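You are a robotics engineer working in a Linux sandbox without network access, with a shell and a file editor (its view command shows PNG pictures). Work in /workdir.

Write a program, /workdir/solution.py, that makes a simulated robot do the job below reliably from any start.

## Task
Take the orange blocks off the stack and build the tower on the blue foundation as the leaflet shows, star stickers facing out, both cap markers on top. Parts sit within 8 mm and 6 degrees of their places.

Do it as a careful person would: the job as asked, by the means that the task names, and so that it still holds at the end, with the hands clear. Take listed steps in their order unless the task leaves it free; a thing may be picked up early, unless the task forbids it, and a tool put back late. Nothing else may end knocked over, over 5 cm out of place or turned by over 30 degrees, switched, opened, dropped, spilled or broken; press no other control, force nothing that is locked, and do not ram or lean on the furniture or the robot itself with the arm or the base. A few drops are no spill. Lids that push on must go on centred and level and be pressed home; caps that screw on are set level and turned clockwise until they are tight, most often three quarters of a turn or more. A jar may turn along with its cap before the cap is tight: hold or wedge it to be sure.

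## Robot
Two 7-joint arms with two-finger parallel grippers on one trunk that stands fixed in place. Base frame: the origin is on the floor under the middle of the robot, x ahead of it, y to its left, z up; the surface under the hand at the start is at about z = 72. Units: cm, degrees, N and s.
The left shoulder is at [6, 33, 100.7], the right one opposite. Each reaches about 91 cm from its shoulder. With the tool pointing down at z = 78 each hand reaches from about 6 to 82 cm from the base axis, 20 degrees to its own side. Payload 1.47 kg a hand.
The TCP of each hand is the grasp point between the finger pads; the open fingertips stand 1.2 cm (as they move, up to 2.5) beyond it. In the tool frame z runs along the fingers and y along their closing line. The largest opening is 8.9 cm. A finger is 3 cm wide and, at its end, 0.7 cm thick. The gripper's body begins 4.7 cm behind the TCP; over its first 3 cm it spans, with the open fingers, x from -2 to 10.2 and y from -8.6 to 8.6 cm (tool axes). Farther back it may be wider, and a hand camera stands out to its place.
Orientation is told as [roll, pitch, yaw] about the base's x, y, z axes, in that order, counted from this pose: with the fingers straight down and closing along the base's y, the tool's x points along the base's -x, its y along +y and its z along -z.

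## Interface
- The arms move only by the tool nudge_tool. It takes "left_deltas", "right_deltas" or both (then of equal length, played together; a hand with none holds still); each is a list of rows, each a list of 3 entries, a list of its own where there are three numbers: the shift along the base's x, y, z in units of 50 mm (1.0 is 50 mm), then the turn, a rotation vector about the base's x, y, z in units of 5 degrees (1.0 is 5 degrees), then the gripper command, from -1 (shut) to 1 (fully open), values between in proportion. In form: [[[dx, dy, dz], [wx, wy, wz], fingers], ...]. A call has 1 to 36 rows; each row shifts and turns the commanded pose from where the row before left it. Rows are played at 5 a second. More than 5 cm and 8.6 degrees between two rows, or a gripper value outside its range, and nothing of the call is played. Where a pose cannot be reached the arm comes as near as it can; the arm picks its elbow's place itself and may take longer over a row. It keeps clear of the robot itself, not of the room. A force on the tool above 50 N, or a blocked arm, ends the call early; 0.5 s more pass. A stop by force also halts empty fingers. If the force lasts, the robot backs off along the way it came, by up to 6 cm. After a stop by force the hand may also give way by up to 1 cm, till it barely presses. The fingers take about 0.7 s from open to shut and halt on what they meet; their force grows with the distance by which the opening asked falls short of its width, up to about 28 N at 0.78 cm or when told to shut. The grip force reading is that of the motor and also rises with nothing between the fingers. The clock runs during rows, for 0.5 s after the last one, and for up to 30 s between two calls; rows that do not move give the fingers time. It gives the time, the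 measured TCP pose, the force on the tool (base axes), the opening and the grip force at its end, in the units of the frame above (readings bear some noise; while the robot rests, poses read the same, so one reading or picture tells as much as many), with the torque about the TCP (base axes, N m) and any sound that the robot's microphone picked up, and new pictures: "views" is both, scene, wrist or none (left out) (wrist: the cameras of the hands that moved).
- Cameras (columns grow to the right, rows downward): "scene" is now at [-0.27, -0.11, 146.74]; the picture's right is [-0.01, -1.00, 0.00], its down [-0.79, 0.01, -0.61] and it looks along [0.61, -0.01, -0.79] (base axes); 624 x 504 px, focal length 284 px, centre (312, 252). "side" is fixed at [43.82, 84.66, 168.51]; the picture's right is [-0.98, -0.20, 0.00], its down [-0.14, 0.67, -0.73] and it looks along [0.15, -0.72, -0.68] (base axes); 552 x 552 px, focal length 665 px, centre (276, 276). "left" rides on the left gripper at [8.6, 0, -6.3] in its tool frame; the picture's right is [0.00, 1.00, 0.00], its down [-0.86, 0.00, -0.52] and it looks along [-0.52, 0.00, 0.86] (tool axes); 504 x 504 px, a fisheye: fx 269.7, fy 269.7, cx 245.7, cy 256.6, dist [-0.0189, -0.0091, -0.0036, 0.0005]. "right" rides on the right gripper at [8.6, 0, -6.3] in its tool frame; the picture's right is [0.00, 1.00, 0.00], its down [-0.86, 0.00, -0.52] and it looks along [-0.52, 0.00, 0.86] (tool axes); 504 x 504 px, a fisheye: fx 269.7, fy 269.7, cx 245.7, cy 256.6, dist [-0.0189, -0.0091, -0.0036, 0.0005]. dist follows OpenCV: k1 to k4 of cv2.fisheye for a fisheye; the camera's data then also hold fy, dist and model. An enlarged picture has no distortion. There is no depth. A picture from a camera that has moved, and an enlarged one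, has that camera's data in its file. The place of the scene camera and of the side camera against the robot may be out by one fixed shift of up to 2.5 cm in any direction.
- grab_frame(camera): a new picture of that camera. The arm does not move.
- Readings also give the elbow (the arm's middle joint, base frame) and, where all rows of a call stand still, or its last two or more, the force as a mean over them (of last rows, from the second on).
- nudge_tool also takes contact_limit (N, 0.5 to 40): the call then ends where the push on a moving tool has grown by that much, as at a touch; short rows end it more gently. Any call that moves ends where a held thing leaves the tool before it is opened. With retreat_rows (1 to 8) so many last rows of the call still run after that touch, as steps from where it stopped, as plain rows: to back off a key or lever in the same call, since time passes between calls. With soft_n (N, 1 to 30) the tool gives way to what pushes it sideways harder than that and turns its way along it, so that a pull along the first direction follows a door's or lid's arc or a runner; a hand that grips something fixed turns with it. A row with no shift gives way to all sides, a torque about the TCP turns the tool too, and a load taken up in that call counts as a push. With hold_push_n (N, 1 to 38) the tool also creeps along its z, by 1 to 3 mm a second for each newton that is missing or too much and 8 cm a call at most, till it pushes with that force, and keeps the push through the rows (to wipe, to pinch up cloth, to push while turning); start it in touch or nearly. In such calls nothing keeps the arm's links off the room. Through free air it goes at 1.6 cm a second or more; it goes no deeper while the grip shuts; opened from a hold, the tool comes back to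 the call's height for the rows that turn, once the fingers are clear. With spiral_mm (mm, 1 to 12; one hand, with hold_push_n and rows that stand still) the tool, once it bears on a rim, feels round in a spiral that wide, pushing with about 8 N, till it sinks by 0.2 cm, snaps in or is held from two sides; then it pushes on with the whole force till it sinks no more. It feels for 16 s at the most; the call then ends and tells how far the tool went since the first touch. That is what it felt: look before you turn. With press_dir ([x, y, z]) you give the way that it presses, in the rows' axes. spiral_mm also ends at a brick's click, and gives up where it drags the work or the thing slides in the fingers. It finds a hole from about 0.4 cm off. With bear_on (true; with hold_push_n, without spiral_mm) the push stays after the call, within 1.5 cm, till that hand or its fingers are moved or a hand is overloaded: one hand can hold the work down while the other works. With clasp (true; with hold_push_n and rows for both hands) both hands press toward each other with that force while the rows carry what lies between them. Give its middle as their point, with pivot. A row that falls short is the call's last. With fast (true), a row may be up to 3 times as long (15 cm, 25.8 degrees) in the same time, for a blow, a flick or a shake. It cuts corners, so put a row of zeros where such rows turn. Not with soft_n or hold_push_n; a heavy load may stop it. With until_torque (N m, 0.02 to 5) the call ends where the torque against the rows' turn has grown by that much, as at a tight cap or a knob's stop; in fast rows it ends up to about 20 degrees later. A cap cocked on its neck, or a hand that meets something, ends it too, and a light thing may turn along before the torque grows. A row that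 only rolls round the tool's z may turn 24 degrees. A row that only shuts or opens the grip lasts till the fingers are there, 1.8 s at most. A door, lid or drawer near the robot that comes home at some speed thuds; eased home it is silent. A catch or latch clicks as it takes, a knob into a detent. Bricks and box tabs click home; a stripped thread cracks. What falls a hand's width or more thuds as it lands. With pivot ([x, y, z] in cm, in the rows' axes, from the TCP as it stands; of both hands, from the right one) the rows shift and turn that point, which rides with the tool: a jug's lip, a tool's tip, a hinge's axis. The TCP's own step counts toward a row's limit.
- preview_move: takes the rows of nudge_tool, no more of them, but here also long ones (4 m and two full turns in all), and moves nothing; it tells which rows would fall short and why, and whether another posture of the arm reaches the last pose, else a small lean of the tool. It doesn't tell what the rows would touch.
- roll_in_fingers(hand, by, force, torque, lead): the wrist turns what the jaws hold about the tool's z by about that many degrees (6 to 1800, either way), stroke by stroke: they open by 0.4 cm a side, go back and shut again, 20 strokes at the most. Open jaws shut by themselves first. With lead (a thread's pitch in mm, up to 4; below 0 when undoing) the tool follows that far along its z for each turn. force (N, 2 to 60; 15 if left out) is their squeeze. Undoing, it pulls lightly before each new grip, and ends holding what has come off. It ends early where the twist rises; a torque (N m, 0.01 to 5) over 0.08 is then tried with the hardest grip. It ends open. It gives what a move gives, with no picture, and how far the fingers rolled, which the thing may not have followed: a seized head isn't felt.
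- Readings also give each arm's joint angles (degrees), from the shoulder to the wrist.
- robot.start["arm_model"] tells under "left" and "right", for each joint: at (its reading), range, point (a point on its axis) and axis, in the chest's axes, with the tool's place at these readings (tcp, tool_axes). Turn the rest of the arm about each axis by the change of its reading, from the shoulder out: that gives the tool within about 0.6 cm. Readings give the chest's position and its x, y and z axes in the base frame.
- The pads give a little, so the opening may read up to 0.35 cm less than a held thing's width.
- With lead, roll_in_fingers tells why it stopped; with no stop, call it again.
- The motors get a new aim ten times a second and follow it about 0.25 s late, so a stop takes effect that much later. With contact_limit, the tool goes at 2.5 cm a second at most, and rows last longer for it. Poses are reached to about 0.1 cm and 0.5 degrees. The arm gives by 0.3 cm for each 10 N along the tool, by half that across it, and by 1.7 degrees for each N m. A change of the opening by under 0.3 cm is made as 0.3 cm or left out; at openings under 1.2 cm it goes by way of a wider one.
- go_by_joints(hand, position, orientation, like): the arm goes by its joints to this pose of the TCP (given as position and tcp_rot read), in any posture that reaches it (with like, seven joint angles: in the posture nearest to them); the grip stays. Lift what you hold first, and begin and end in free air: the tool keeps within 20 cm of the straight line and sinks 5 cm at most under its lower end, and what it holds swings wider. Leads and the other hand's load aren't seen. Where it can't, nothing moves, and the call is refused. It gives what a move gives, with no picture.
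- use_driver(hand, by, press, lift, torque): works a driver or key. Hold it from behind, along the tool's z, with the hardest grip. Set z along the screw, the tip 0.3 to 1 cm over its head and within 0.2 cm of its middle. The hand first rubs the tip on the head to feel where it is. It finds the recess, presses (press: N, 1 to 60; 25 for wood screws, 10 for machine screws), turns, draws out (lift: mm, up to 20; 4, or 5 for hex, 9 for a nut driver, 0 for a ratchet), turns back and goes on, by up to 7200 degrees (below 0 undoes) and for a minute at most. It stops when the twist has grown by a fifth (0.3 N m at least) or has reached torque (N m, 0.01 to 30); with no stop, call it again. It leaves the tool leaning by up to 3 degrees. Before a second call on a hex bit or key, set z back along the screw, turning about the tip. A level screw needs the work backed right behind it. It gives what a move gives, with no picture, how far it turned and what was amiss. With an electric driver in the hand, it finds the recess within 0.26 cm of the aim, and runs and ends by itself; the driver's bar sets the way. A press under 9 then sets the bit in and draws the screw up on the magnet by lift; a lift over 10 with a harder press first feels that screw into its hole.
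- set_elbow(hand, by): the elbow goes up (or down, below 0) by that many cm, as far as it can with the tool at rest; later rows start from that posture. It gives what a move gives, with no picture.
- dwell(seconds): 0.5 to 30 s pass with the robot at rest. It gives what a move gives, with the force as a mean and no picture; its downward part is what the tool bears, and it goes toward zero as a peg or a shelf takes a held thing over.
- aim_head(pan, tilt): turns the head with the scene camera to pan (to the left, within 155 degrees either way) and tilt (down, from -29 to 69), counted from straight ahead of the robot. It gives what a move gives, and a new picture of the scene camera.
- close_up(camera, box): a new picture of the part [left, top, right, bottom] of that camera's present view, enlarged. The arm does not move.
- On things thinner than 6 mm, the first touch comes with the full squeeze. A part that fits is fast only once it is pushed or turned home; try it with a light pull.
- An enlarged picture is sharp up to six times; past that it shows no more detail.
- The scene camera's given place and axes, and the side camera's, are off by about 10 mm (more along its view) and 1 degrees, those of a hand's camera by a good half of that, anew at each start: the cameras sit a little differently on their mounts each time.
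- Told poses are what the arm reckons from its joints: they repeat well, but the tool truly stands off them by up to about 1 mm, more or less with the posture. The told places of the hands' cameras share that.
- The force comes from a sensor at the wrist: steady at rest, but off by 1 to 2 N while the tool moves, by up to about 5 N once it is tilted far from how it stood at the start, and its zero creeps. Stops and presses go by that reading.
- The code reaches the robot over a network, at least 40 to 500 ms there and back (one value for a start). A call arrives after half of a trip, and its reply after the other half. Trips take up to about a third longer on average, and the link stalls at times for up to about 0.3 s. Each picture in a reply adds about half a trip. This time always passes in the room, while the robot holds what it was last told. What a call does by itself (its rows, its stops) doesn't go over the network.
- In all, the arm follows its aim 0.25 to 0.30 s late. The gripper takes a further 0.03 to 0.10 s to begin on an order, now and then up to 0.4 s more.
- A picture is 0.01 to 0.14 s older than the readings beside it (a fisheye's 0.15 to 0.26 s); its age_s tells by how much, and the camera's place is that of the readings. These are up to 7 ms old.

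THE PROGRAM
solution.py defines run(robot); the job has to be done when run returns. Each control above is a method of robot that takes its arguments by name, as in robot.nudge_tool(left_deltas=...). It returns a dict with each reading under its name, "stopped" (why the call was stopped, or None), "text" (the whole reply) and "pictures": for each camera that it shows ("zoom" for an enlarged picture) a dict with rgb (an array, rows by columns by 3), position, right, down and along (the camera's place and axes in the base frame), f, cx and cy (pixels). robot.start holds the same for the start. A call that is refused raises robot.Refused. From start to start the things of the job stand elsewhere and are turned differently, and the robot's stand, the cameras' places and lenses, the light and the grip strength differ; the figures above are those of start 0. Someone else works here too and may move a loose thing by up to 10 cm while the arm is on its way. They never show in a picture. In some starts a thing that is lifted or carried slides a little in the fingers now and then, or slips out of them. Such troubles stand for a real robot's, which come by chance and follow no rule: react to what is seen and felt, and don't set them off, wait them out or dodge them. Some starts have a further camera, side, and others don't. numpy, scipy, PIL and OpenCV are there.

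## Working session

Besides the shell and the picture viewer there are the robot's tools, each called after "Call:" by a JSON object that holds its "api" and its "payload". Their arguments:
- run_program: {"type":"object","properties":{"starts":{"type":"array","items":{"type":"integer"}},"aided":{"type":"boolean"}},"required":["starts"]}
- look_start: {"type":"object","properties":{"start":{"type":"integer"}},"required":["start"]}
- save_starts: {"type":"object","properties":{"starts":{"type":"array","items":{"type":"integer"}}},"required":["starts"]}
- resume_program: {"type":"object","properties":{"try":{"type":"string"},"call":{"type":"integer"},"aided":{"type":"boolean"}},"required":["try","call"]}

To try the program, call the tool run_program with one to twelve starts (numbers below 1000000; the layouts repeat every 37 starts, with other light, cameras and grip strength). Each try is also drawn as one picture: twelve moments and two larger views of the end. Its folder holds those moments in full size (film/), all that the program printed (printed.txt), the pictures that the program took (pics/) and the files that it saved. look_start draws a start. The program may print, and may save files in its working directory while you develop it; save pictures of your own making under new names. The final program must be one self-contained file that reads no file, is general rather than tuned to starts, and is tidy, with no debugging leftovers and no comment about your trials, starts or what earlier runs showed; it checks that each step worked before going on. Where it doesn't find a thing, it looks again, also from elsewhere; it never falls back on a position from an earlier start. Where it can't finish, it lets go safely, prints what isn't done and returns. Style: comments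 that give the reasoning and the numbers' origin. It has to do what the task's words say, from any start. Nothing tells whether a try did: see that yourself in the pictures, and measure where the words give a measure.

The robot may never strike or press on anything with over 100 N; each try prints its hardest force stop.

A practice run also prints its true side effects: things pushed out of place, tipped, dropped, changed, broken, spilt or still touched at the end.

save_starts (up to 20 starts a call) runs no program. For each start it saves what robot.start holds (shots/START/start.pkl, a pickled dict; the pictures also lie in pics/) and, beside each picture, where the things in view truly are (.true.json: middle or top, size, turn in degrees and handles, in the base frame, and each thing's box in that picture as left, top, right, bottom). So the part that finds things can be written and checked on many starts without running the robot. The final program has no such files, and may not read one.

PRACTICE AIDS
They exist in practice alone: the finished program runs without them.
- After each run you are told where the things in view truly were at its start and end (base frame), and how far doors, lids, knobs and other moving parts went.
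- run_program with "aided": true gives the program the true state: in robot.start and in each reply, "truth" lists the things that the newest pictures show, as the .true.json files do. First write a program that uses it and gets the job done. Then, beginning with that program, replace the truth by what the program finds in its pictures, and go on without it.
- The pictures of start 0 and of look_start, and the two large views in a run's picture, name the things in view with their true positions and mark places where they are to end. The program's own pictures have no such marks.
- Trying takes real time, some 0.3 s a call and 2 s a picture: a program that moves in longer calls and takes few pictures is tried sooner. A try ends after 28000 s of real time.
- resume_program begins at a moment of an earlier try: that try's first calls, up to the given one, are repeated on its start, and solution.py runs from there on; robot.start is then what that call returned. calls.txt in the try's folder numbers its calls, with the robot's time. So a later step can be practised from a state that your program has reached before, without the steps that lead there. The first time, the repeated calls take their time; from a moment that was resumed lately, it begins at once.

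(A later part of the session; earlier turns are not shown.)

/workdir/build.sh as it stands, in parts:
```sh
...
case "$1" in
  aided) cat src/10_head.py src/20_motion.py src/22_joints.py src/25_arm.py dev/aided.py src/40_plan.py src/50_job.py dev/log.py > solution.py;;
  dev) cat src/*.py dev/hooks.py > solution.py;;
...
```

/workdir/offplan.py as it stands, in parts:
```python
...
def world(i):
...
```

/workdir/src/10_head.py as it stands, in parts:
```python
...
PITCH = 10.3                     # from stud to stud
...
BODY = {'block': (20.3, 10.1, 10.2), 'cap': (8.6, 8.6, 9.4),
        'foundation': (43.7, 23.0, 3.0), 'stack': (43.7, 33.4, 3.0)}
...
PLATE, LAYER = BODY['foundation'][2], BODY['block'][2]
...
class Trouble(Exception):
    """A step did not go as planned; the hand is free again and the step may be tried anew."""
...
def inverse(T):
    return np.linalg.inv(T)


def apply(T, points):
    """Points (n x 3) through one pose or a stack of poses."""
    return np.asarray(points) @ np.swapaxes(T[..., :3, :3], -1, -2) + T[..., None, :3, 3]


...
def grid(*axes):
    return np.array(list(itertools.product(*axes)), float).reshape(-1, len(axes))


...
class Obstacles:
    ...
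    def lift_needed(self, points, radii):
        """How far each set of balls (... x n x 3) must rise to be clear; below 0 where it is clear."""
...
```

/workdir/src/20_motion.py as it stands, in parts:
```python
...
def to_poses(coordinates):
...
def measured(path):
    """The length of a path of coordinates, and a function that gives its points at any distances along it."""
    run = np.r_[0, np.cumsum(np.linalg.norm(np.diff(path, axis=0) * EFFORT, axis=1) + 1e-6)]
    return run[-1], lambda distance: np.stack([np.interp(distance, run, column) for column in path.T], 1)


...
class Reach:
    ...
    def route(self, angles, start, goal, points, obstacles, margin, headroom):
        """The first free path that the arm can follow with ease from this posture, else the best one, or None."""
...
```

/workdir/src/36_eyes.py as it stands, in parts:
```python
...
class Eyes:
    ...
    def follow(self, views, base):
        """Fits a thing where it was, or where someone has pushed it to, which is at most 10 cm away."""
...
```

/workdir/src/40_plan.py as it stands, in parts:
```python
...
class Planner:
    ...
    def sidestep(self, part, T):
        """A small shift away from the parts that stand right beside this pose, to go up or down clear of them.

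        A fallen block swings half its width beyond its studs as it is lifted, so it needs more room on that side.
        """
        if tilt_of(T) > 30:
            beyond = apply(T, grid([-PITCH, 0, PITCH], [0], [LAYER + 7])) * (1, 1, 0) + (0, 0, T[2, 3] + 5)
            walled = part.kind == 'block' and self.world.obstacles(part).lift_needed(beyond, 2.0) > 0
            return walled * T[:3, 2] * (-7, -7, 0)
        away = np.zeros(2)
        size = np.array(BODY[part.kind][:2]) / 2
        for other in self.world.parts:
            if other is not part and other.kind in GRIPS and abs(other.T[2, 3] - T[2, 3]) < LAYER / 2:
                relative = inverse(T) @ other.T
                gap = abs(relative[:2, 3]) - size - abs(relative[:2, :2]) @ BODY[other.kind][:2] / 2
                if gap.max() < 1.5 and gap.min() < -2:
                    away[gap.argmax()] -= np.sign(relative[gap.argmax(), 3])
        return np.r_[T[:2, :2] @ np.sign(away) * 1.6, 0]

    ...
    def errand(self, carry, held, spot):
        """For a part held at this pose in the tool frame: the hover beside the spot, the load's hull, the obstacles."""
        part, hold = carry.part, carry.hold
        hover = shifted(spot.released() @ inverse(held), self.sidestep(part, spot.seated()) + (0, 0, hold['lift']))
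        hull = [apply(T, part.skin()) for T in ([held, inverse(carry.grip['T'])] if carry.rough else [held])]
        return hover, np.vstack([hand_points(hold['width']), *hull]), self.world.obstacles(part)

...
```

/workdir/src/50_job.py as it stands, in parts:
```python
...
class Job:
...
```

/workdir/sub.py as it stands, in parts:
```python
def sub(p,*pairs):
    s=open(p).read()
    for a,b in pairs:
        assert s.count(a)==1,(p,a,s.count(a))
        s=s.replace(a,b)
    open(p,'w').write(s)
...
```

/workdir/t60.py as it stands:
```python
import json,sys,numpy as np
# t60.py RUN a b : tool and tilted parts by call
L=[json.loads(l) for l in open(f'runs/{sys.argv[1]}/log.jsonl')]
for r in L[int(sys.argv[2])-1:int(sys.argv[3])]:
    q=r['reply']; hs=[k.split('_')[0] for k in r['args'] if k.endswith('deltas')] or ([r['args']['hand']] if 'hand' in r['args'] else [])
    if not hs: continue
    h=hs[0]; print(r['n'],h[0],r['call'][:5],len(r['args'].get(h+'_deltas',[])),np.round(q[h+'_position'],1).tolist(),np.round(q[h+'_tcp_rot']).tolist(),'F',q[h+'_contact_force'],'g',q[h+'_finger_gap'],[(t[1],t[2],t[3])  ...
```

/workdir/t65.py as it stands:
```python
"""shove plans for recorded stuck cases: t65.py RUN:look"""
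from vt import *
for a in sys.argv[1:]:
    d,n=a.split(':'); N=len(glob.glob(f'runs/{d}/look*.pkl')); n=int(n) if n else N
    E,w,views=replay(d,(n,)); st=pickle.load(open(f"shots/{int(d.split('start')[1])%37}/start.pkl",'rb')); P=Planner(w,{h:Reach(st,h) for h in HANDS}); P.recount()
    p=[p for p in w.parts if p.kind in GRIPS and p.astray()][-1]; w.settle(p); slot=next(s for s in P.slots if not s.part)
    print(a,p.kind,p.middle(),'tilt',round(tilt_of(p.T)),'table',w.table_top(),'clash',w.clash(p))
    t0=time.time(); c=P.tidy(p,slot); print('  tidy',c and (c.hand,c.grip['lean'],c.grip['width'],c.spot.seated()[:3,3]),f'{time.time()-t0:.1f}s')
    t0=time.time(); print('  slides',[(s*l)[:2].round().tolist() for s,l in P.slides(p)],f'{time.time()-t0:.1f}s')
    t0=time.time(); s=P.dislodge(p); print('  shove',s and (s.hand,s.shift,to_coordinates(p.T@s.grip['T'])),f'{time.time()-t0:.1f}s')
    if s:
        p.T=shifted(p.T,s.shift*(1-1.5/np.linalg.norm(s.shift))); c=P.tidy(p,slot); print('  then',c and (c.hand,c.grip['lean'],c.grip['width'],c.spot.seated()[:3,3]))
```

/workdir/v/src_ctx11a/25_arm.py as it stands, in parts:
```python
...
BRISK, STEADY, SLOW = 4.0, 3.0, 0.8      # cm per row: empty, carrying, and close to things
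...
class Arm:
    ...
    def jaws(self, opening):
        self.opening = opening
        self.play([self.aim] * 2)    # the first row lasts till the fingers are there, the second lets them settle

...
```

```bash
cd /workdir; cat runs/025_start438/out.txt | cut -c1-170
```

```text
t=824 call 3 next: SHOVE left block [42.3 12.3 77. ] [-7.3 -1.6  0. ] [  55.   15.   78. -167.    0.    0.] 1.0s
   [4] confirm block ok err -0.05 -0.15 0.04 yaw 3.6 tilt 90/90 0.67/76 grp 0.67 1.4s
   [14] review, missing [] 16.4s
       foundation [64.3 -6.9 72. ] err -0.17 0.07 -0.05 yaw -0.4 tilt 0/0 on None  
       block [35.  16.2 77.1] err 0.03 -0.03 0.05 yaw -0.2 tilt 91/90 on None astray [90. 10. 10.]
t=897 call 35 next: right block [35.  16.2 77.1] lean 72 w 5.3 tip 0.0 -> ('rest', array([32.8,  3.7, 72. ]), 0) 0.3s
   [16] confirm block ok err 0.04 0.01 0.12 yaw 0.1 tilt 90/90 0.78/118 grp 0.78 0.9s
   [18] grip ok err -0.16 0.04 -0.04 yaw 0.0 tilt 24/23 0.98/110 grp 0.98 gap 5.29 1.4s
      touch 2.04 above goal; stopped in row 33 (right hand): the force on the tool change
   [20] confirm block ok err -0.07 -0.03 0.05 yaw -0.1 tilt 0/0 0.98/137 grp 0.98 1.3s
   [30] review, missing [] 31.2s
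       foundation [64.3 -6.9 72. ] err -0.17 0.07 -0.05 yaw -0.4 tilt 0/0 on None  
       block [46.9 27.5 76.6] err -0.05 -0.07 -0.01 yaw 0.5 tilt 19/18 on None astray [-19.  -2.  11.]
t=1009 call 75 next: left block* [46.9 27.5 76.6] lean 0 w 5.3 tip 0.0 -> ('rest', array([72.8, 11.7, 72. ]), 0) 0.4s
   [32] confirm block ok err -0.01 -0.29 -0.09 yaw 0.9 tilt 18/18 0.87/85 grp 0.87 0.8s
   [34] grip ok err 0.04 -0.25 -0.07 yaw 0.1 tilt 0/0 0.85/57 grp 0.85 gap 5.37 0.5s
      touch 1.91 above goal; stopped in row 13 (left hand): the force on the tool changed
   [36] confirm block ok err -0.01 -0.27 0.05 yaw 0.1 tilt 0/0 0.95/69 grp 0.95 1.4s
Not done: step 4, block 1; step 5, back starred block; step 5, front starred block; step 6, back cap; step 6, front cap.
done t 1087 real 1278 looks 36
verdict [0.17, 0.28, 0.18, 0.25, 0.27, 0.3, 10.49, 0.3, 28.42, 34.71, 45.63, 50.75] [False, False]
```

```bash
cd /workdir && export OMP_NUM_THREADS=1 && python3 t60.py 025_start438 42 56 | cut -c1-220
```

```text
42 r nudge 16 [31.2, 9.6, 88.5] [-0.0, -18.0, 103.0] F [0.0, -1.2, -1.6] g 5.29 [([35.1, 15.9, 84.4], -78.0, 52), ([46.0, 31.6, 83.1], -78.0, 33)] 
43 r nudge 25 [33.9, -1.4, 94.8] [0.0, 10.0, -180.0] F [-0.2, 0.5, -2.5] g 5.29 [([31.4, 3.7, 88.6], -1.0, 23), ([46.5, 29.6, 82.6], -79.0, 18)] 
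46 r nudge 35 [32.8, -1.3, 85.2] [0.0, 34.0, -179.0] F [-0.2, 0.9, -2.4] g 5.29 [([46.5, 29.6, 82.6], -79.0, 18)] stopped in row 33 (right hand): the forc
47 r nudge 2 [32.8, -1.3, 85.2] [0.0, 34.0, -179.0] F [-0.6, 1.0, -0.6] g 7.4 [([46.5, 29.6, 82.6], -79.0, 18)] 
48 r nudge 9 [29.4, -1.4, 93.8] [0.0, 34.0, -179.0] F [-0.5, 1.0, -1.1] g 7.4 [([46.5, 29.6, 82.6], -79.0, 18)] 
51 r nudge 31 [29.3, -1.3, 107.4] [0.0, 34.0, -179.0] F [0.1, 0.9, -0.7] g 7.4 [([46.5, 29.6, 82.6], -79.0, 18)] 
52 r go_by 0 [33.9, -44.0, 126.0] [0.0, 45.0, -120.0] F [0.1, 1.2, -0.6] g 7.4 [([46.5, 29.6, 82.6], -79.0, 18)] 
53 l go_by 0 [30.0, 52.0, 124.0] [0.0, 35.0, 150.0] F [-0.6, 0.8, -0.4] g 8.88 [([46.5, 29.6, 82.6], -79.0, 18)] 
55 l go_by 0 [52.1, 42.1, 124.0] [0.0, 40.0, 110.0] F [-0.2, 0.7, -0.2] g 8.88 [([46.5, 29.6, 82.6], -79.0, 18)] 
```

```bash
cd /workdir && export OMP_NUM_THREADS=1 && python3 - <<'E'
from sub import sub
sub('src/40_plan.py',
("""        A fallen block swings half its width beyond its studs as it is lifted, so it needs more room on that side.
""","""        A fallen block swings half its width beyond its studs as it is lifted. If something high stands there and
        nothing on the other side, it is drawn that way.
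"""),
("""            beyond = apply(T, grid([-PITCH, 0, PITCH], [0], [LAYER + 7])) * (1, 1, 0) + (0, 0, T[2, 3] + 5)
            walled = part.kind == 'block' and self.world.obstacles(part).lift_needed(beyond, 2.0) > 0
            return walled * T[:3, 2] * (-7, -7, 0)
""","""            sides = np.array([apply(T, grid([-PITCH, 0, PITCH], [0], z)) for z in ([LAYER + 3, LAYER + 7], [-3, -7])])
            sides[..., 2] = T[2, 3] + 5
            ahead, behind = self.world.obstacles(part).lift_needed(sides, 2.0) > 0
            return T[:3, 2] * (-7, -7, 0) * (part.kind == 'block' and ahead and not behind)
"""))
E
python3 t65.py 024_start442: 024_start440: 024_start443: 023_start427: 024_start438: 025_start438:15| grep -v slides | cut -c1-200
cat > dev/sabotage.py <<'E'

# ---- sabotage: lets go of some blocks over the gap between the plates
_bring=Job.bring
class _S: rng=None; done=set(); n=0
def _bring2(s,arm,carry,spot):
    if _S.rng is None: _S.rng=np.random.default_rng(int(abs(s.world.foundation.T[0,3])*1000))
    kind=carry.part.kind
    if spot.slot and carry.part not in _S.done and spot.slot.name[5] in '345' and _S.n<3:
        _S.done.add(carry.part)
        if _S.rng.uniform()<0.65:
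            hover,hull,obstacles=s.planner.errand(carry,arm.held,spot)
            path=arm.reach.route(arm.angles,arm.aim,hover,hull,obstacles,1.6,1.5)
            if path is not None:
                length,at=measured(path); ds=np.linspace(0,length,200); mid=(to_poses(at(ds))@arm.held)[:,:3,3]
                def out(plate):
                    p=apply(inverse(plate.T),mid)[:,:2]; return np.linalg.norm(np.maximum(abs(p)-np.array(BODY[plate.kind][:2])/2,0),axis=1)
                a,b=out(s.world.stack),out(s.world.foundation); want=_S.rng.uniform(-1,4)
                k=np.argmax((a>want)|(b<6)) if want>0 else max(np.argmax((a>0)|(b<6))-6,1)
                if k>0:
                    arm.follow(at(np.linspace(0,ds[k],40)),STEADY); _S.n+=1
                    print(f'SABOTAGE {kind} at',carry.part.T[:3,3].round(1),f'after {ds[k]:.0f}'); arm.load=None; arm.jaws(carry.hold['opening'])
                    raise Trouble('sabotage')
    return _bring(s,arm,carry,spot)
Job.bring=_bring2
E
cp v/src_ctx11a/../../dev/sabotage.py /tmp/ 2>/dev/null; cat mock0.py | head -40; ./build.sh sab; awk 'length>120' src/*.py
```

```text
024_start442: block [59.76 14.33 78.9 ] tilt 63 table (array([ 30.85, -42.86]), array([80.53, 50.08])) clash 0.19897448417957264
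  tidy None 5.2s
  shove ('left', array([ 7.42, -1.07,  0.  ]), array([ 46.87,  17.06,  85.07, 171.78,  20.  ,  -0.  ])) 0.3s
  then ('left', np.float64(-72.0), np.float64(5.3), array([ 30.85, -18.86,  72.  ]))
024_start440: block [64.02  0.25 78.93] tilt 64 table (array([ 35.14, -64.67]), array([85.61, 37.66])) clash 0.048794312779698146
  tidy None 4.5s
  shove ('left', array([-22.5 ,  -0.29,   0.  ]), array([ 76.4 ,   1.25,  85.02, -89.26,  20.  , -20.  ])) 0.7s
  then ('left', np.float64(72.0), np.float64(5.3), array([ 35.14, -12.67,  72.  ]))
024_start443: block [56.85 11.05 78.98] tilt 30 table (array([ 33.34, -47.13]), array([85.08, 48.36])) clash 0.14006902752835693
  tidy ('left', np.float64(-45.0), np.float64(5.3), array([ 33.34, -15.13,  72.  ])) 5.8s
  shove ('left', array([7.48, 0.57, 0.  ]), array([ 42.84,   9.99,  77.35,   4.33,   0.  , -20.  ])) 0.4s
  then ('left', np.float64(-45.0), np.float64(5.3), array([ 33.34, -19.13,  72.  ]))
023_start427: block [66.64 12.99 79.09] tilt 58 table (array([ 39.7 , -50.55]), array([89.54, 50.51])) clash 0.18597536892596622
  tidy ('left', np.float64(-85.0), np.float64(5.3), array([39.7 ,  9.45, 72.  ])) 0.4s
  shove ('left', array([-10.5 ,  -0.22,   0.  ]), array([  78.96,   13.24,   85.47, -178.81,    0.  ,   20.  ])) 0.5s
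  then ('left', np.float64(50.0), np.float64(5.3), array([39.7 ,  9.45, 72.  ]))
024_start438: block [42.28 12.27 77.05] tilt 89 table (array([ 32.76, -40.26]), array([83.64, 56.24])) clash 0.09740651231145137
  tidy None 0.7s
  shove ('left', array([-7.32, -1.64,  0.  ]), array([  55.12,   15.14,   77.5 , -167.39,    0.  ,    0.  ])) 0.3s
  then ('right', np.float64(72.0), np.float64(5.3), array([32.76,  3.74, 72.  ]))
025_start438:15 block [36.16 11.19 77.07] tilt 91 table (array([ 32.76, -40.26]), array([83.64, 56.24])) clash 0.11718126612812796
  tidy ('right', np.float64(72.0), np.float64(5.3), array([32.76,  3.74, 72.  ])) 0.3s
  shove None 0.2s
"""kinematic flow test of src/ with fake eyes"""
import pickle,sys,io,glob,types,contextlib as cl
for f in sorted(glob.glob('/workdir/src/*.py')): exec(compile(open(f).read(),f,'exec'))
src=open('/workdir/offplan.py').read(); exec(src[src.index('from truth'):src.index('def tag')])
class Refused(Exception): pass
class Robot:
    Refused=Refused
    def __init__(s,i):
        s.start=pickle.load(open(f'/workdir/shots/{i}/start.pkl','rb')); s.r=dict(s.start); s.t=0; s.i=i; s.width=5.3; s.J={h:Joints(s.start,h) for h in HANDS}; s.calls=0; s.looks=0
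        s.q={h:np.array(s.start[h+'_joint angles'],float) for h in HANDS}; s.aim={h:s.J[h].forward(s.q[h])[0] for h in HANDS}
    def out(s,h):
        s.calls+=1
        T=s.J[h].forward(s.q[h])[0]; s.r[h+'_position']=T[:3,3]; s.r[h+'_tcp_rot']=Rotation.from_matrix(T[:3,:3]@DOWN).as_euler('xyz',degrees=True); s.r[h+'_joint angles']=s.q[h]; s.r['stopped']=None; return s.r
    def go_by_joints(s,hand,position,orientation,like):
        s.t+=abs(s.q[hand]-like).max()/50+1; s.q[hand]=np.array(like); s.aim[hand]=s.J[hand].forward(s.q[hand])[0]; return s.out(hand)
    def nudge_tool(s,contact_limit=None,**k):
        for key,rows in k.items():
            h=key.split('_')[0]; assert 1<=len(rows)<=36; J=s.J[h]; stop=contact_limit==5
            for d,w,g in rows[:-2] if stop else rows:
                assert np.linalg.norm(d)<=1 and np.linalg.norm(w)*5<=8.6,(d,w)
                for _ in range(2):
                    A=s.aim[h]; s.aim[h]=pose(turn(2.5*np.array(w))@A[:3,:3],A[:3,3]+2.5*np.array(d))
                    for _ in range(2): s.q[h]=np.clip(J.toward(s.q[h][None],s.aim[h])[0],*J.range.T)
            s.t+=len(rows)*.2+.6; s.r[h+'_finger_gap']=max(4.45*(g+1),s.width if g==-1 else 0)
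        r=s.out(h); r['stopped']='touch' if stop else None; return r
class Eyes:
    calibrated=False
    def __init__(s,robot,w,arms): s.robot,s.w=robot,w
    def look(s,arm): s.robot.looks+=1; return types.SimpleNamespace(slack=1)
    def discover(s,p): vars(s.w).update(vars(world(s.robot.i))); s.calibrated=True; return []
    def confirm(s,views,part):
        if part.kind in GRIPS: s.robot.width=0.8 if part.kind=='cap' else 5.3
        return True
    def check_grip(s,*a): return True
    def review(s,*a): return []
if __name__=='__main__':
  for i in [int(a) for a in sys.argv[1:]] or range(37):
    o=io.StringIO(); R=Robot(i)
    with cl.redirect_stdout(o): run(R)
    print(i,o.getvalue().split('\n')[:-1],'t',round(R.t),'calls',R.calls,'looks',R.looks,flush=True)
```

```bash
cd /workdir && export OMP_NUM_THREADS=1 && mkdir -p /tmp/m && cp -r src /tmp/m/ && sed 's#/workdir/src#/tmp/m/src#' mock0.py > /tmp/m/mock0.py && (PYTHONPATH=/workdir nohup python3 /tmp/m/mock0.py > /tmp/m/out.txt 2>&1 &)
```

```text
(no output)
```

Call:
{"api": "run_program", "payload": {"starts": [444,445,446,447,448,449,450,451,452,453,454,455], "aided": true}}

```text
start 444: the program ran to its end; ended at 970 s after 402 calls; force stops 0; side effects: none; picture: runs/026_start444/film.png
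truly, at the start (base frame, cm): foundation plate middle [69.6, -9.7, 74.8], turned 11.0 degrees; practice block middle [55.4, 24.9, 91.5], turned -85.0 degrees; practice block middle [76.0, 26.7, 91.5], turned -85.0 degrees; practice block middle [54.6, 35.2, 91.5], turned -85.0 degrees; practice block middle [75.1, 36.9, 91.5], turned -85.0 degrees; practice block middle [55.4, 24.9, 81.3], turned -85.0 degrees; practice block middle [76.0, 26.7, 81.3], turned -85.0 degrees; practice block middle [54.6, 35.2, 81.3], turned -85.0 degrees; practice block middle [75.1, 36.9, 81.3], turned -85.0 degrees; starred practice block middle [56.3, 14.6, 81.3], turned -85.0 degrees; starred practice block middle [76.9, 16.4, 81.3], turned -85.0 degrees; cap marker middle [60.4, -49.8, 76.7], turned 119.0 degrees; cap marker middle [59.3, -34.5, 76.7], turned 44.0 degrees
truly, at the end (base frame, cm): foundation plate middle [69.6, -9.7, 74.8], turned 11.0 degrees; practice block middle [84.8, -7.0, 81.3], turned -169.0 degrees; practice block middle [64.5, -10.8, 81.3], turned 12.0 degrees; practice block middle [74.7, -8.9, 81.3], turned -169.0 degrees; practice block middle [54.3, -12.8, 81.3], turned -169.0 degrees; practice block middle [60.4, -16.7, 91.5], turned -79.0 degrees; practice block middle [58.3, -6.6, 91.5], turned -79.0 degrees; practice block middle [80.5, -12.7, 91.5], turned -79.0 degrees; practice block middle [77.1, 6.0, 88.3], turned -79.0 degrees; starred practice block middle [56.3, 14.9, 81.3], turned -85.0 degrees; starred practice block middle [76.8, 16.7, 81.3], turned -85.0 degrees; cap marker middle [60.4, -49.8, 76.7], turned 119.0 degrees; cap marker middle [59.3, -34.5, 76.7], turned 44.0 degrees
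Not done: step 4, block 1; step 5, back starred block; step 5, front starred block; step 6, back cap; step 6, front cap.
done t 969 real 2610 looks 152
verdict [0.26, 0.19, 0.14, 0.21, 0.22, 0.09, 9.41, 0.21, 38.03, 30.67, 42.73, 44.51] [False, False]

start 445: the program ran to its end; ended at 1327 s after 615 calls; force stops 0; side effects: tower block5 was dropped, not set down; tower block7 was dropped, not set down; tower block4 was dropped, not set down; picture: runs/026_start445/film.png
truly, at the start (base frame, cm): foundation plate middle [71.3, -8.2, 74.8], turned -161.0 degrees; practice block middle [49.9, 33.5, 91.5], turned -78.0 degrees; practice block middle [70.1, 37.9, 91.5], turned -78.0 degrees; practice block middle [47.7, 43.5, 91.5], turned -78.0 degrees; practice block middle [67.9, 48.0, 91.5], turned -78.0 degrees; practice block middle [49.9, 33.5, 81.3], turned -78.0 degrees; practice block middle [70.1, 37.9, 81.3], turned -78.0 degrees; practice block middle [47.7, 43.5, 81.3], turned -78.0 degrees; practice block middle [67.9, 48.0, 81.3], turned -78.0 degrees; starred practice block middle [52.1, 23.4, 81.3], turned -78.0 degrees; starred practice block middle [72.3, 27.8, 81.3], turned -78.0 degrees; cap marker middle [61.0, -51.6, 76.7], turned -172.0 degrees; cap marker middle [52.4, -39.5, 76.7], turned -159.0 degrees
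truly, at the end (base frame, cm): foundation plate middle [71.3, -8.3, 74.8], turned -161.0 degrees; practice block middle [85.9, -3.3, 81.3], turned -161.0 degrees; practice block middle [76.3, -6.7, 81.3], turned -161.0 degrees; practice block middle [66.4, -10.1, 81.3], turned -161.0 degrees; practice block middle [56.6, -13.4, 81.3], turned -161.0 degrees; practice block middle [59.6, -6.8, 91.5], turned -71.0 degrees; practice block middle [82.5, -9.8, 91.5], turned -71.0 degrees; practice block middle [79.1, 0.0, 91.5], turned -71.0 degrees; practice block middle [63.1, -16.6, 91.5], turned -71.0 degrees; starred practice block middle [69.2, -3.4, 101.7], turned 109.0 degrees; starred practice block middle [72.7, -13.3, 101.7], turned -71.0 degrees; cap marker middle [77.6, -11.4, 110.2], turned -161.0 degrees; cap marker middle [64.5, -5.2, 110.2], turned -160.0 degrees
The tower stands as the leaflet shows.
done t 1327 real 3492 looks 230
verdict [0.06, 0.16, 0.14, 0.13, 0.22, 0.17, 0.28, 0.29, 0.31, 0.43, 0.28, 0.29] [True, True]

start 446: the program ran to its end; ended at 1377 s after 543 calls; force stops 0; side effects: none; picture: runs/026_start446/film.png
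truly, at the start (base frame, cm): foundation plate middle [56.0, -22.1, 74.8], turned -11.0 degrees; practice block middle [44.0, 25.3, 91.5], turned -98.0 degrees; practice block middle [64.5, 22.5, 91.5], turned -98.0 degrees; practice block middle [45.4, 35.5, 91.5], turned -98.0 degrees; practice block middle [65.9, 32.8, 91.5], turned -98.0 degrees; practice block middle [44.0, 25.3, 81.3], turned -98.0 degrees; practice block middle [64.5, 22.5, 81.3], turned -98.0 degrees; practice block middle [45.4, 35.5, 81.3], turned -98.0 degrees; practice block middle [65.9, 32.8, 81.3], turned -98.0 degrees; starred practice block middle [42.6, 15.1, 81.3], turned -98.0 degrees; starred practice block middle [63.1, 12.3, 81.3], turned -98.0 degrees; cap marker middle [40.7, -53.8, 76.7], turned 11.0 degrees; cap marker middle [46.8, -65.4, 76.7], turned -79.0 degrees
truly, at the end (base frame, cm): foundation plate middle [56.0, -22.1, 74.8], turned -11.0 degrees; practice block middle [71.2, -25.2, 81.3], turned 170.0 degrees; practice block middle [61.1, -23.2, 81.3], turned 170.0 degrees; practice block middle [51.0, -21.1, 81.3], turned 169.0 degrees; practice block middle [40.8, -19.2, 81.3], turned 168.0 degrees; practice block middle [69.7, -6.7, 77.3], turned -95.0 degrees; practice block middle [67.0, -18.9, 91.5], turned 79.0 degrees; practice block middle [65.1, -29.0, 91.5], turned -101.0 degrees; practice block middle [46.8, -15.0, 91.5], turned -101.0 degrees; starred practice block middle [42.6, 15.4, 81.3], turned -98.0 degrees; starred practice block middle [63.1, 12.6, 81.3], turned -98.0 degrees; cap marker middle [39.8, -53.8, 76.7], turned 8.0 degrees; cap marker middle [46.8, -65.4, 76.7], turned -79.0 degrees
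Looking again, as the block does not stand as it should.
Looking again, as the block does not stand as it should.
Looking again, as the block does not stand as it should.
Not done: step 4, block 1; step 5, back starred block; step 5, front starred block; step 6, back cap; step 6, front cap.
done t 1376 real 3417 looks 206
verdict [0.08, 0.08, 0.14, 0.16, 0.12, 0.15, 10.36, 0.13, 36.53, 45.43, 51.96, 46.89] [False, False]

start 447: the program ran to its end; ended at 754 s after 343 calls; force stops 0; side effects: none; picture: runs/026_start447/film.png
truly, at the start (base frame, cm): foundation plate middle [60.5, -8.0, 74.8], turned 160.0 degrees; practice block middle [50.3, 33.3, 91.5], turned -83.0 degrees; practice block middle [70.8, 35.8, 91.5], turned -83.0 degrees; practice block middle [49.0, 43.5, 91.5], turned -83.0 degrees; practice block middle [69.5, 46.0, 91.5], turned -83.0 degrees; practice block middle [50.3, 33.3, 81.3], turned -83.0 degrees; practice block middle [70.8, 35.8, 81.3], turned -83.0 degrees; practice block middle [49.0, 43.5, 81.3], turned -83.0 degrees; practice block middle [69.5, 46.0, 81.3], turned -83.0 degrees; starred practice block middle [51.5, 23.0, 81.3], turned -83.0 degrees; starred practice block middle [72.0, 25.5, 81.3], turned -83.0 degrees; cap marker middle [34.0, -40.6, 76.7], turned 170.0 degrees; cap marker middle [50.6, -52.4, 76.7], turned -69.0 degrees
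truly, at the end (base frame, cm): foundation plate middle [60.5, -8.0, 74.8], turned 160.0 degrees; practice block middle [75.1, -13.5, 81.3], turned 159.0 degrees; practice block middle [65.5, -10.1, 81.3], turned 159.0 degrees; practice block middle [55.6, -6.4, 81.3], turned 160.0 degrees; practice block middle [45.8, -2.8, 81.3], turned 160.0 degrees; practice block middle [81.8, 5.1, 77.0], turned -112.0 degrees; practice block middle [52.5, 0.4, 91.5], turned -110.0 degrees; practice block middle [72.0, -6.8, 91.5], turned -110.0 degrees; practice block middle [68.3, -16.3, 91.5], turned -110.0 degrees; starred practice block middle [51.4, 23.3, 81.3], turned -83.0 degrees; starred practice block middle [72.1, 25.8, 81.3], turned -83.0 degrees; cap marker middle [34.0, -40.6, 76.7], turned 170.0 degrees; cap marker middle [50.6, -52.4, 76.7], turned -69.0 degrees
Not done: step 4, block 1; step 5, back starred block; step 5, front starred block; step 6, back cap; step 6, front cap.
done t 754 real 2120 looks 128
verdict [0.21, 0.18, 0.38, 0.24, 0.1, 0.14, 10.31, 0.14, 35.16, 42.17, 56.69, 51.77] [False, False]

start 448: the program ran to its end; ended at 1258 s after 566 calls; force stops 0; side effects: none; picture: runs/026_start448/film.png
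truly, at the start (base frame, cm): foundation plate middle [56.1, -22.3, 74.8], turned -162.0 degrees; practice block middle [54.9, 25.6, 91.5], turned -105.0 degrees; practice block middle [74.8, 20.1, 91.5], turned -105.0 degrees; practice block middle [57.6, 35.5, 91.5], turned -105.0 degrees; practice block middle [77.5, 30.1, 91.5], turned -105.0 degrees; practice block middle [54.9, 25.6, 81.3], turned -105.0 degrees; practice block middle [74.8, 20.1, 81.3], turned -105.0 degrees; practice block middle [57.6, 35.5, 81.3], turned -105.0 degrees; practice block middle [77.5, 30.1, 81.3], turned -105.0 degrees; starred practice block middle [52.2, 15.6, 81.3], turned -105.0 degrees; starred practice block middle [72.1, 10.2, 81.3], turned -105.0 degrees; cap marker middle [43.5, -49.3, 76.7], turned 111.0 degrees; cap marker middle [74.7, -49.0, 76.7], turned 173.0 degrees
truly, at the end (base frame, cm): foundation plate middle [56.1, -22.3, 74.8], turned -162.0 degrees; practice block middle [41.5, -27.1, 81.3], turned -162.0 degrees; practice block middle [70.9, -17.6, 81.3], turned -162.0 degrees; practice block middle [51.2, -23.9, 81.3], turned -162.0 degrees; practice block middle [60.9, -20.8, 81.3], turned -162.0 degrees; practice block middle [67.3, -23.9, 91.5], turned -72.0 degrees; practice block middle [47.8, -30.4, 91.5], turned -71.0 degrees; practice block middle [64.2, -14.3, 91.5], turned -72.0 degrees; practice block middle [44.4, -20.5, 91.5], turned -72.0 degrees; starred practice block middle [57.7, -27.1, 101.7], turned -72.0 degrees; starred practice block middle [54.3, -17.5, 101.7], turned 108.0 degrees; cap marker middle [49.5, -19.1, 110.2], turned 108.0 degrees; cap marker middle [62.3, -25.3, 110.2], turned -161.0 degrees
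The tower stands as the leaflet shows.
done t 1258 real 3385 looks 212
verdict [0.14, 0.14, 0.05, 0.11, 0.23, 0.11, 0.14, 0.33, 0.11, 0.24, 0.43, 0.18] [True, True]

start 449: the program ran to its end; ended at 1626 s after 699 calls; force stops 0; side effects: tower block6 was dropped, not set down; tower block5 was dropped, not set down; tower block4 was dropped, not set down; picture: runs/026_start449/film.png
truly, at the start (base frame, cm): foundation plate middle [73.8, -11.6, 74.8], turned -170.0 degrees; practice block middle [50.1, 37.5, 91.5], turned -89.0 degrees; practice block middle [70.7, 37.7, 91.5], turned -89.0 degrees; practice block middle [50.0, 47.8, 91.5], turned -89.0 degrees; practice block middle [70.6, 48.0, 91.5], turned -89.0 degrees; practice block middle [50.1, 37.5, 81.3], turned -89.0 degrees; practice block middle [70.7, 37.7, 81.3], turned -89.0 degrees; practice block middle [50.0, 47.8, 81.3], turned -89.0 degrees; practice block middle [70.6, 48.0, 81.3], turned -89.0 degrees; starred practice block middle [50.2, 27.2, 81.3], turned -89.0 degrees; starred practice block middle [70.8, 27.4, 81.3], turned -89.0 degrees; cap marker middle [55.1, -40.2, 76.7], turned -89.0 degrees; cap marker middle [69.7, -49.1, 76.7], turned 92.0 degrees
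truly, at the end (base frame, cm): foundation plate middle [73.8, -11.7, 74.8], turned -170.0 degrees; practice block middle [88.9, -9.1, 81.3], turned -170.0 degrees; practice block middle [78.6, -10.7, 81.3], turned -170.0 degrees; practice block middle [58.4, -14.7, 81.3], turned -170.0 degrees; practice block middle [68.6, -12.8, 81.3], turned -170.0 degrees; practice block middle [84.6, -15.0, 91.5], turned 100.0 degrees; practice block middle [64.4, -18.6, 91.5], turned 101.0 degrees; practice block middle [82.9, -4.7, 91.5], turned -80.0 degrees; practice block middle [62.7, -8.6, 91.5], turned -80.0 degrees; starred practice block middle [72.8, -6.6, 101.7], turned 100.0 degrees; starred practice block middle [74.7, -16.8, 101.7], turned -79.0 degrees; cap marker middle [67.6, -7.5, 110.2], turned -80.0 degrees; cap marker middle [79.4, -15.8, 110.2], turned 100.0 degrees
The tower stands as the leaflet shows.
done t 1626 real 3914 looks 262
verdict [0.15, 0.3, 0.25, 0.37, 0.24, 0.16, 0.21, 0.2, 0.06, 0.12, 0.39, 0.26] [True, True]

start 450: the program ran to its end; ended at 1797 s after 760 calls; force stops 0; side effects: none; picture: runs/026_start450/film.png
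truly, at the start (base frame, cm): foundation plate middle [64.3, -8.7, 74.8], turned -171.0 degrees; practice block middle [55.9, 33.2, 91.5], turned -101.0 degrees; practice block middle [76.1, 29.4, 91.5], turned -101.0 degrees; practice block middle [57.8, 43.4, 91.5], turned -101.0 degrees; practice block middle [78.0, 39.6, 91.5], turned -101.0 degrees; practice block middle [55.9, 33.2, 81.3], turned -101.0 degrees; practice block middle [76.1, 29.4, 81.3], turned -101.0 degrees; practice block middle [57.8, 43.4, 81.3], turned -101.0 degrees; practice block middle [78.0, 39.6, 81.3], turned -101.0 degrees; starred practice block middle [53.9, 23.1, 81.3], turned -101.0 degrees; starred practice block middle [74.2, 19.3, 81.3], turned -101.0 degrees; cap marker middle [34.2, -39.7, 76.7], turned 54.0 degrees; cap marker middle [53.3, -51.0, 76.7], turned 138.0 degrees
truly, at the end (base frame, cm): foundation plate middle [64.3, -8.7, 74.8], turned -171.0 degrees; practice block middle [49.1, -11.2, 81.3], turned -172.0 degrees; practice block middle [69.6, -8.1, 81.3], turned -171.0 degrees; practice block middle [59.2, -9.7, 81.3], turned -171.0 degrees; practice block middle [79.6, -6.5, 81.3], turned -171.0 degrees; practice block middle [54.9, -15.3, 91.5], turned 99.0 degrees; practice block middle [73.6, -2.0, 91.5], turned -81.0 degrees; practice block middle [75.2, -12.2, 91.5], turned 99.0 degrees; practice block middle [53.1, -5.3, 91.5], turned -81.0 degrees; starred practice block middle [63.3, -3.5, 101.7], turned 99.0 degrees; starred practice block middle [64.9, -13.9, 101.7], turned -81.0 degrees; cap marker middle [58.2, -4.3, 110.2], turned 99.0 degrees; cap marker middle [70.1, -12.9, 110.2], turned -171.0 degrees
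Looking again, as the grip on a block failed.
Looking again, as the grip on a block failed.
The tower stands as the leaflet shows.
done t 1796 real 4129 looks 288
verdict [0.23, 0.3, 0.2, 0.11, 0.1, 0.11, 0.08, 0.24, 0.24, 0.23, 0.16, 0.26] [True, True]

start 451: the program ran to its end; ended at 927 s after 341 calls; force stops 0; side effects: none; picture: runs/026_start451/film.png
truly, at the start (base frame, cm): foundation plate middle [39.3, -8.5, 74.8], turned -104.0 degrees; practice block middle [41.4, 37.7, 91.5], turned -82.0 degrees; practice block middle [61.8, 40.8, 91.5], turned -82.0 degrees; practice block middle [39.6, 47.9, 91.5], turned -82.0 degrees; practice block middle [60.3, 51.1, 91.5], turned -81.0 degrees; practice block middle [41.2, 37.9, 81.3], turned -82.0 degrees; practice block middle [61.5, 40.7, 81.3], turned -81.0 degrees; practice block middle [39.5, 48.1, 81.3], turned -82.0 degrees; practice block middle [60.0, 50.9, 81.3], turned -82.0 degrees; starred practice block middle [42.5, 27.4, 81.3], turned -82.0 degrees; starred practice block middle [63.0, 30.5, 81.3], turned -82.0 degrees; cap marker middle [45.8, -45.9, 76.7], turned 44.0 degrees; cap marker middle [71.4, -8.0, 76.7], turned -64.0 degrees
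truly, at the end (base frame, cm): foundation plate middle [39.3, -8.5, 74.8], turned -104.0 degrees; practice block middle [35.6, -23.4, 81.3], turned -104.0 degrees; practice block middle [38.1, -13.5, 81.3], turned -104.0 degrees; practice block middle [40.5, -3.7, 81.3], turned -104.0 degrees; practice block middle [43.1, 6.3, 81.3], turned -105.0 degrees; practice block middle [54.3, 20.5, 89.0], turned -73.0 degrees; practice block middle [61.6, 40.8, 81.3], turned -82.0 degrees; practice block middle [39.5, 48.1, 81.3], turned -82.0 degrees; practice block middle [60.1, 50.9, 81.3], turned -82.0 degrees; starred practice block middle [42.6, 27.6, 81.3], turned -81.0 degrees; starred practice block middle [63.1, 30.7, 81.3], turned -82.0 degrees; cap marker middle [45.8, -45.9, 76.7], turned 44.0 degrees; cap marker middle [71.4, -8.0, 76.7], turned -64.0 degrees
ath.
Looking again, as the left hand has no free path.
Looking again, as the left hand has no free path.
Looking again, as the left hand has no free path.
Looking again, as the left hand has no free path.
Looking again, as the left hand has no free path.
Looking again, as the left hand has no free path.
Not done: step 3, block 1; step 3, block 2; step 4, block 1; step 4, block 2; step 5, back starred block; step 5, front starred block; step 6, back cap; step 6,
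done t 925 real 2437 looks 136
verdict [0.21, 0.21, 0.07, 0.11, 12.46, 12.53, 12.55, 12.54, 42.61, 41.25, 42.52, 49.23] [False, False]

start 452: the program ran to its end; ended at 836 s after 367 calls; force stops 0; side effects: none; picture: runs/026_start452/film.png
truly, at the start (base frame, cm): foundation plate middle [65.9, -24.0, 74.8], turned 5.0 degrees; practice block middle [45.6, 13.1, 91.5], turned -97.0 degrees; practice block middle [66.0, 10.4, 91.5], turned -97.0 degrees; practice block middle [46.9, 23.3, 91.5], turned -97.0 degrees; practice block middle [67.3, 20.7, 91.5], turned -97.0 degrees; practice block middle [45.6, 13.1, 81.3], turned -97.0 degrees; practice block middle [66.0, 10.4, 81.3], turned -97.0 degrees; practice block middle [46.9, 23.3, 81.3], turned -97.0 degrees; practice block middle [67.3, 20.7, 81.3], turned -97.0 degrees; starred practice block middle [44.3, 2.8, 81.3], turned -97.0 degrees; starred practice block middle [64.7, 0.2, 81.3], turned -97.0 degrees; cap marker middle [33.4, -48.2, 76.7], turned -24.0 degrees; cap marker middle [51.3, -52.2, 76.7], turned 134.0 degrees
truly, at the end (base frame, cm): foundation plate middle [65.9, -24.0, 74.8], turned 5.0 degrees; practice block middle [71.0, -23.7, 81.3], turned -175.0 degrees; practice block middle [81.3, -22.7, 81.3], turned -175.0 degrees; practice block middle [60.7, -24.7, 81.3], turned -175.0 degrees; practice block middle [50.3, -25.6, 81.3], turned -175.0 degrees; practice block middle [76.5, -28.0, 91.5], turned 95.0 degrees; practice block middle [66.2, 10.5, 81.3], turned -97.0 degrees; practice block middle [55.9, -30.0, 91.5], turned -85.0 degrees; practice block middle [73.0, -10.6, 89.6], turned -84.0 degrees; starred practice block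 middle [44.1, 3.1, 81.3], turned -97.0 degrees; starred practice block middle [64.8, 0.5, 81.3], turned -97.0 degrees; cap marker middle [33.4, -48.2, 76.7], turned -24.0 degrees; cap marker middle [51.3, -52.2, 76.7], turned 134.0 degrees
Looking again, as the grip on a block failed.
Looking again, as a block slipped out of the right hand.
Not done: step 4, block 1; step 4, block 2; step 5, back starred block; step 5, front starred block; step 6, back cap; step 6, front cap.
done t 836 real 2360 looks 140
verdict [0.07, 0.16, 0.27, 0.33, 0.26, 0.2, 8.09, 10.26, 36.04, 28.17, 45.71, 47.87] [False, False]

start 453: the program ran to its end; ended at 1347 s after 594 calls; force stops 0; side effects: none; picture: runs/026_start453/film.png
truly, at the start (base frame, cm): foundation plate middle [42.8, -10.0, 74.8], turned 96.0 degrees; practice block middle [42.5, 38.3, 91.5], turned -85.0 degrees; practice block middle [63.1, 40.3, 91.5], turned -85.0 degrees; practice block middle [41.6, 48.6, 91.5], turned -85.0 degrees; practice block middle [62.1, 50.5, 91.5], turned -85.0 degrees; practice block middle [42.5, 38.3, 81.3], turned -85.0 degrees; practice block middle [63.1, 40.3, 81.3], turned -85.0 degrees; practice block middle [41.6, 48.6, 81.3], turned -85.0 degrees; practice block middle [62.1, 50.5, 81.3], turned -85.0 degrees; starred practice block middle [43.5, 28.1, 81.3], turned -85.0 degrees; starred practice block middle [64.1, 30.0, 81.3], turned -85.0 degrees; cap marker middle [63.8, -16.6, 76.7], turned 110.0 degrees; cap marker middle [42.1, -46.8, 76.7], turned 109.0 degrees
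truly, at the end (base frame, cm): foundation plate middle [42.8, -10.1, 74.8], turned 96.0 degrees; practice block middle [44.5, -25.5, 81.3], turned -84.0 degrees; practice block middle [43.4, -15.4, 81.3], turned -84.0 degrees; practice block middle [42.4, -5.1, 81.3], turned -85.0 degrees; practice block middle [41.1, 5.0, 81.3], turned -84.0 degrees; practice block middle [48.9, -19.8, 91.5], turned -175.0 degrees; practice block middle [38.6, -20.7, 91.5], turned -174.0 degrees; practice block middle [46.7, 0.4, 91.5], turned -174.0 degrees; practice block middle [36.5, -0.4, 91.5], turned -174.0 degrees; starred practice block middle [37.7, -10.4, 101.7], turned -174.0 degrees; starred practice block middle [48.0, -9.4, 101.7], turned 6.0 degrees; cap marker middle [47.3, -4.4, 110.2], turned 96.0 degrees; cap marker middle [38.2, -15.6, 110.2], turned -174.0 degrees
Looking again, as the foundation does not show where it should.
Looking again, as the block does not sit down.
Looking again, as the block does not stand as it should.
The tower stands as the leaflet shows.
done t 1346 real 3436 looks 230
verdict [0.28, 0.19, 0.2, 0.1, 0.32, 0.11, 0.11, 0.24, 0.19, 0.24, 0.14, 0.19] [True, True]

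start 454: the simulator could not run this start; take another

start 455: the program ran to its end; ended at 1063 s after 488 calls; force stops 0; side effects: none; picture: runs/026_start455/film.png
truly, at the start (base frame, cm): foundation plate middle [56.4, -12.1, 74.8], turned 21.0 degrees; practice block middle [48.2, 31.9, 91.5], turned -79.0 degrees; practice block middle [68.5, 35.9, 91.5], turned -79.0 degrees; practice block middle [46.2, 42.0, 91.5], turned -79.0 degrees; practice block middle [66.5, 46.0, 91.5], turned -79.0 degrees; practice block middle [48.2, 31.9, 81.3], turned -79.0 degrees; practice block middle [68.5, 35.9, 81.3], turned -79.0 degrees; practice block middle [46.2, 42.0, 81.3], turned -79.0 degrees; practice block middle [66.5, 46.0, 81.3], turned -79.0 degrees; starred practice block middle [50.2, 21.8, 81.3], turned -79.0 degrees; starred practice block middle [70.5, 25.8, 81.3], turned -79.0 degrees; cap marker middle [41.1, -43.8, 76.7], turned 176.0 degrees; cap marker middle [60.9, -50.7, 76.7], turned -101.0 degrees
truly, at the end (base frame, cm): foundation plate middle [56.4, -12.1, 74.8], turned 21.0 degrees; practice block middle [61.2, -10.4, 81.3], turned -159.0 degrees; practice block middle [70.9, -6.8, 81.3], turned -160.0 degrees; practice block middle [51.5, -13.7, 81.3], turned -159.0 degrees; practice block middle [41.9, -17.4, 81.3], turned -159.0 degrees; practice block middle [67.7, -13.3, 91.5], turned -70.0 degrees; practice block middle [48.5, -20.6, 91.5], turned -69.0 degrees; practice block middle [45.0, -10.8, 91.5], turned -70.0 degrees; practice block middle [63.3, 9.4, 77.2], turned -70.0 degrees; starred practice block middle [50.3, 21.9, 81.3], turned -80.0 degrees; starred practice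 block middle [70.4, 26.1, 81.3], turned -79.0 degrees; cap marker middle [41.1, -43.8, 76.7], turned 176.0 degrees; cap marker middle [60.9, -50.7, 76.7], turned -101.0 degrees
Looking again, as the grip on a block failed.
Looking again, as the block does not show where it should.
Looking again, as the block does not show where it should.
Not done: step 4, block 1; step 5, back starred block; step 5, front starred block; step 6, back cap; step 6, front cap.
done t 1062 real 2928 looks 186
verdict [0.25, 0.15, 0.27, 0.25, 0.19, 0.14, 10.32, 0.2, 44.58, 35.9, 49.03, 49.04] [False, False]
```

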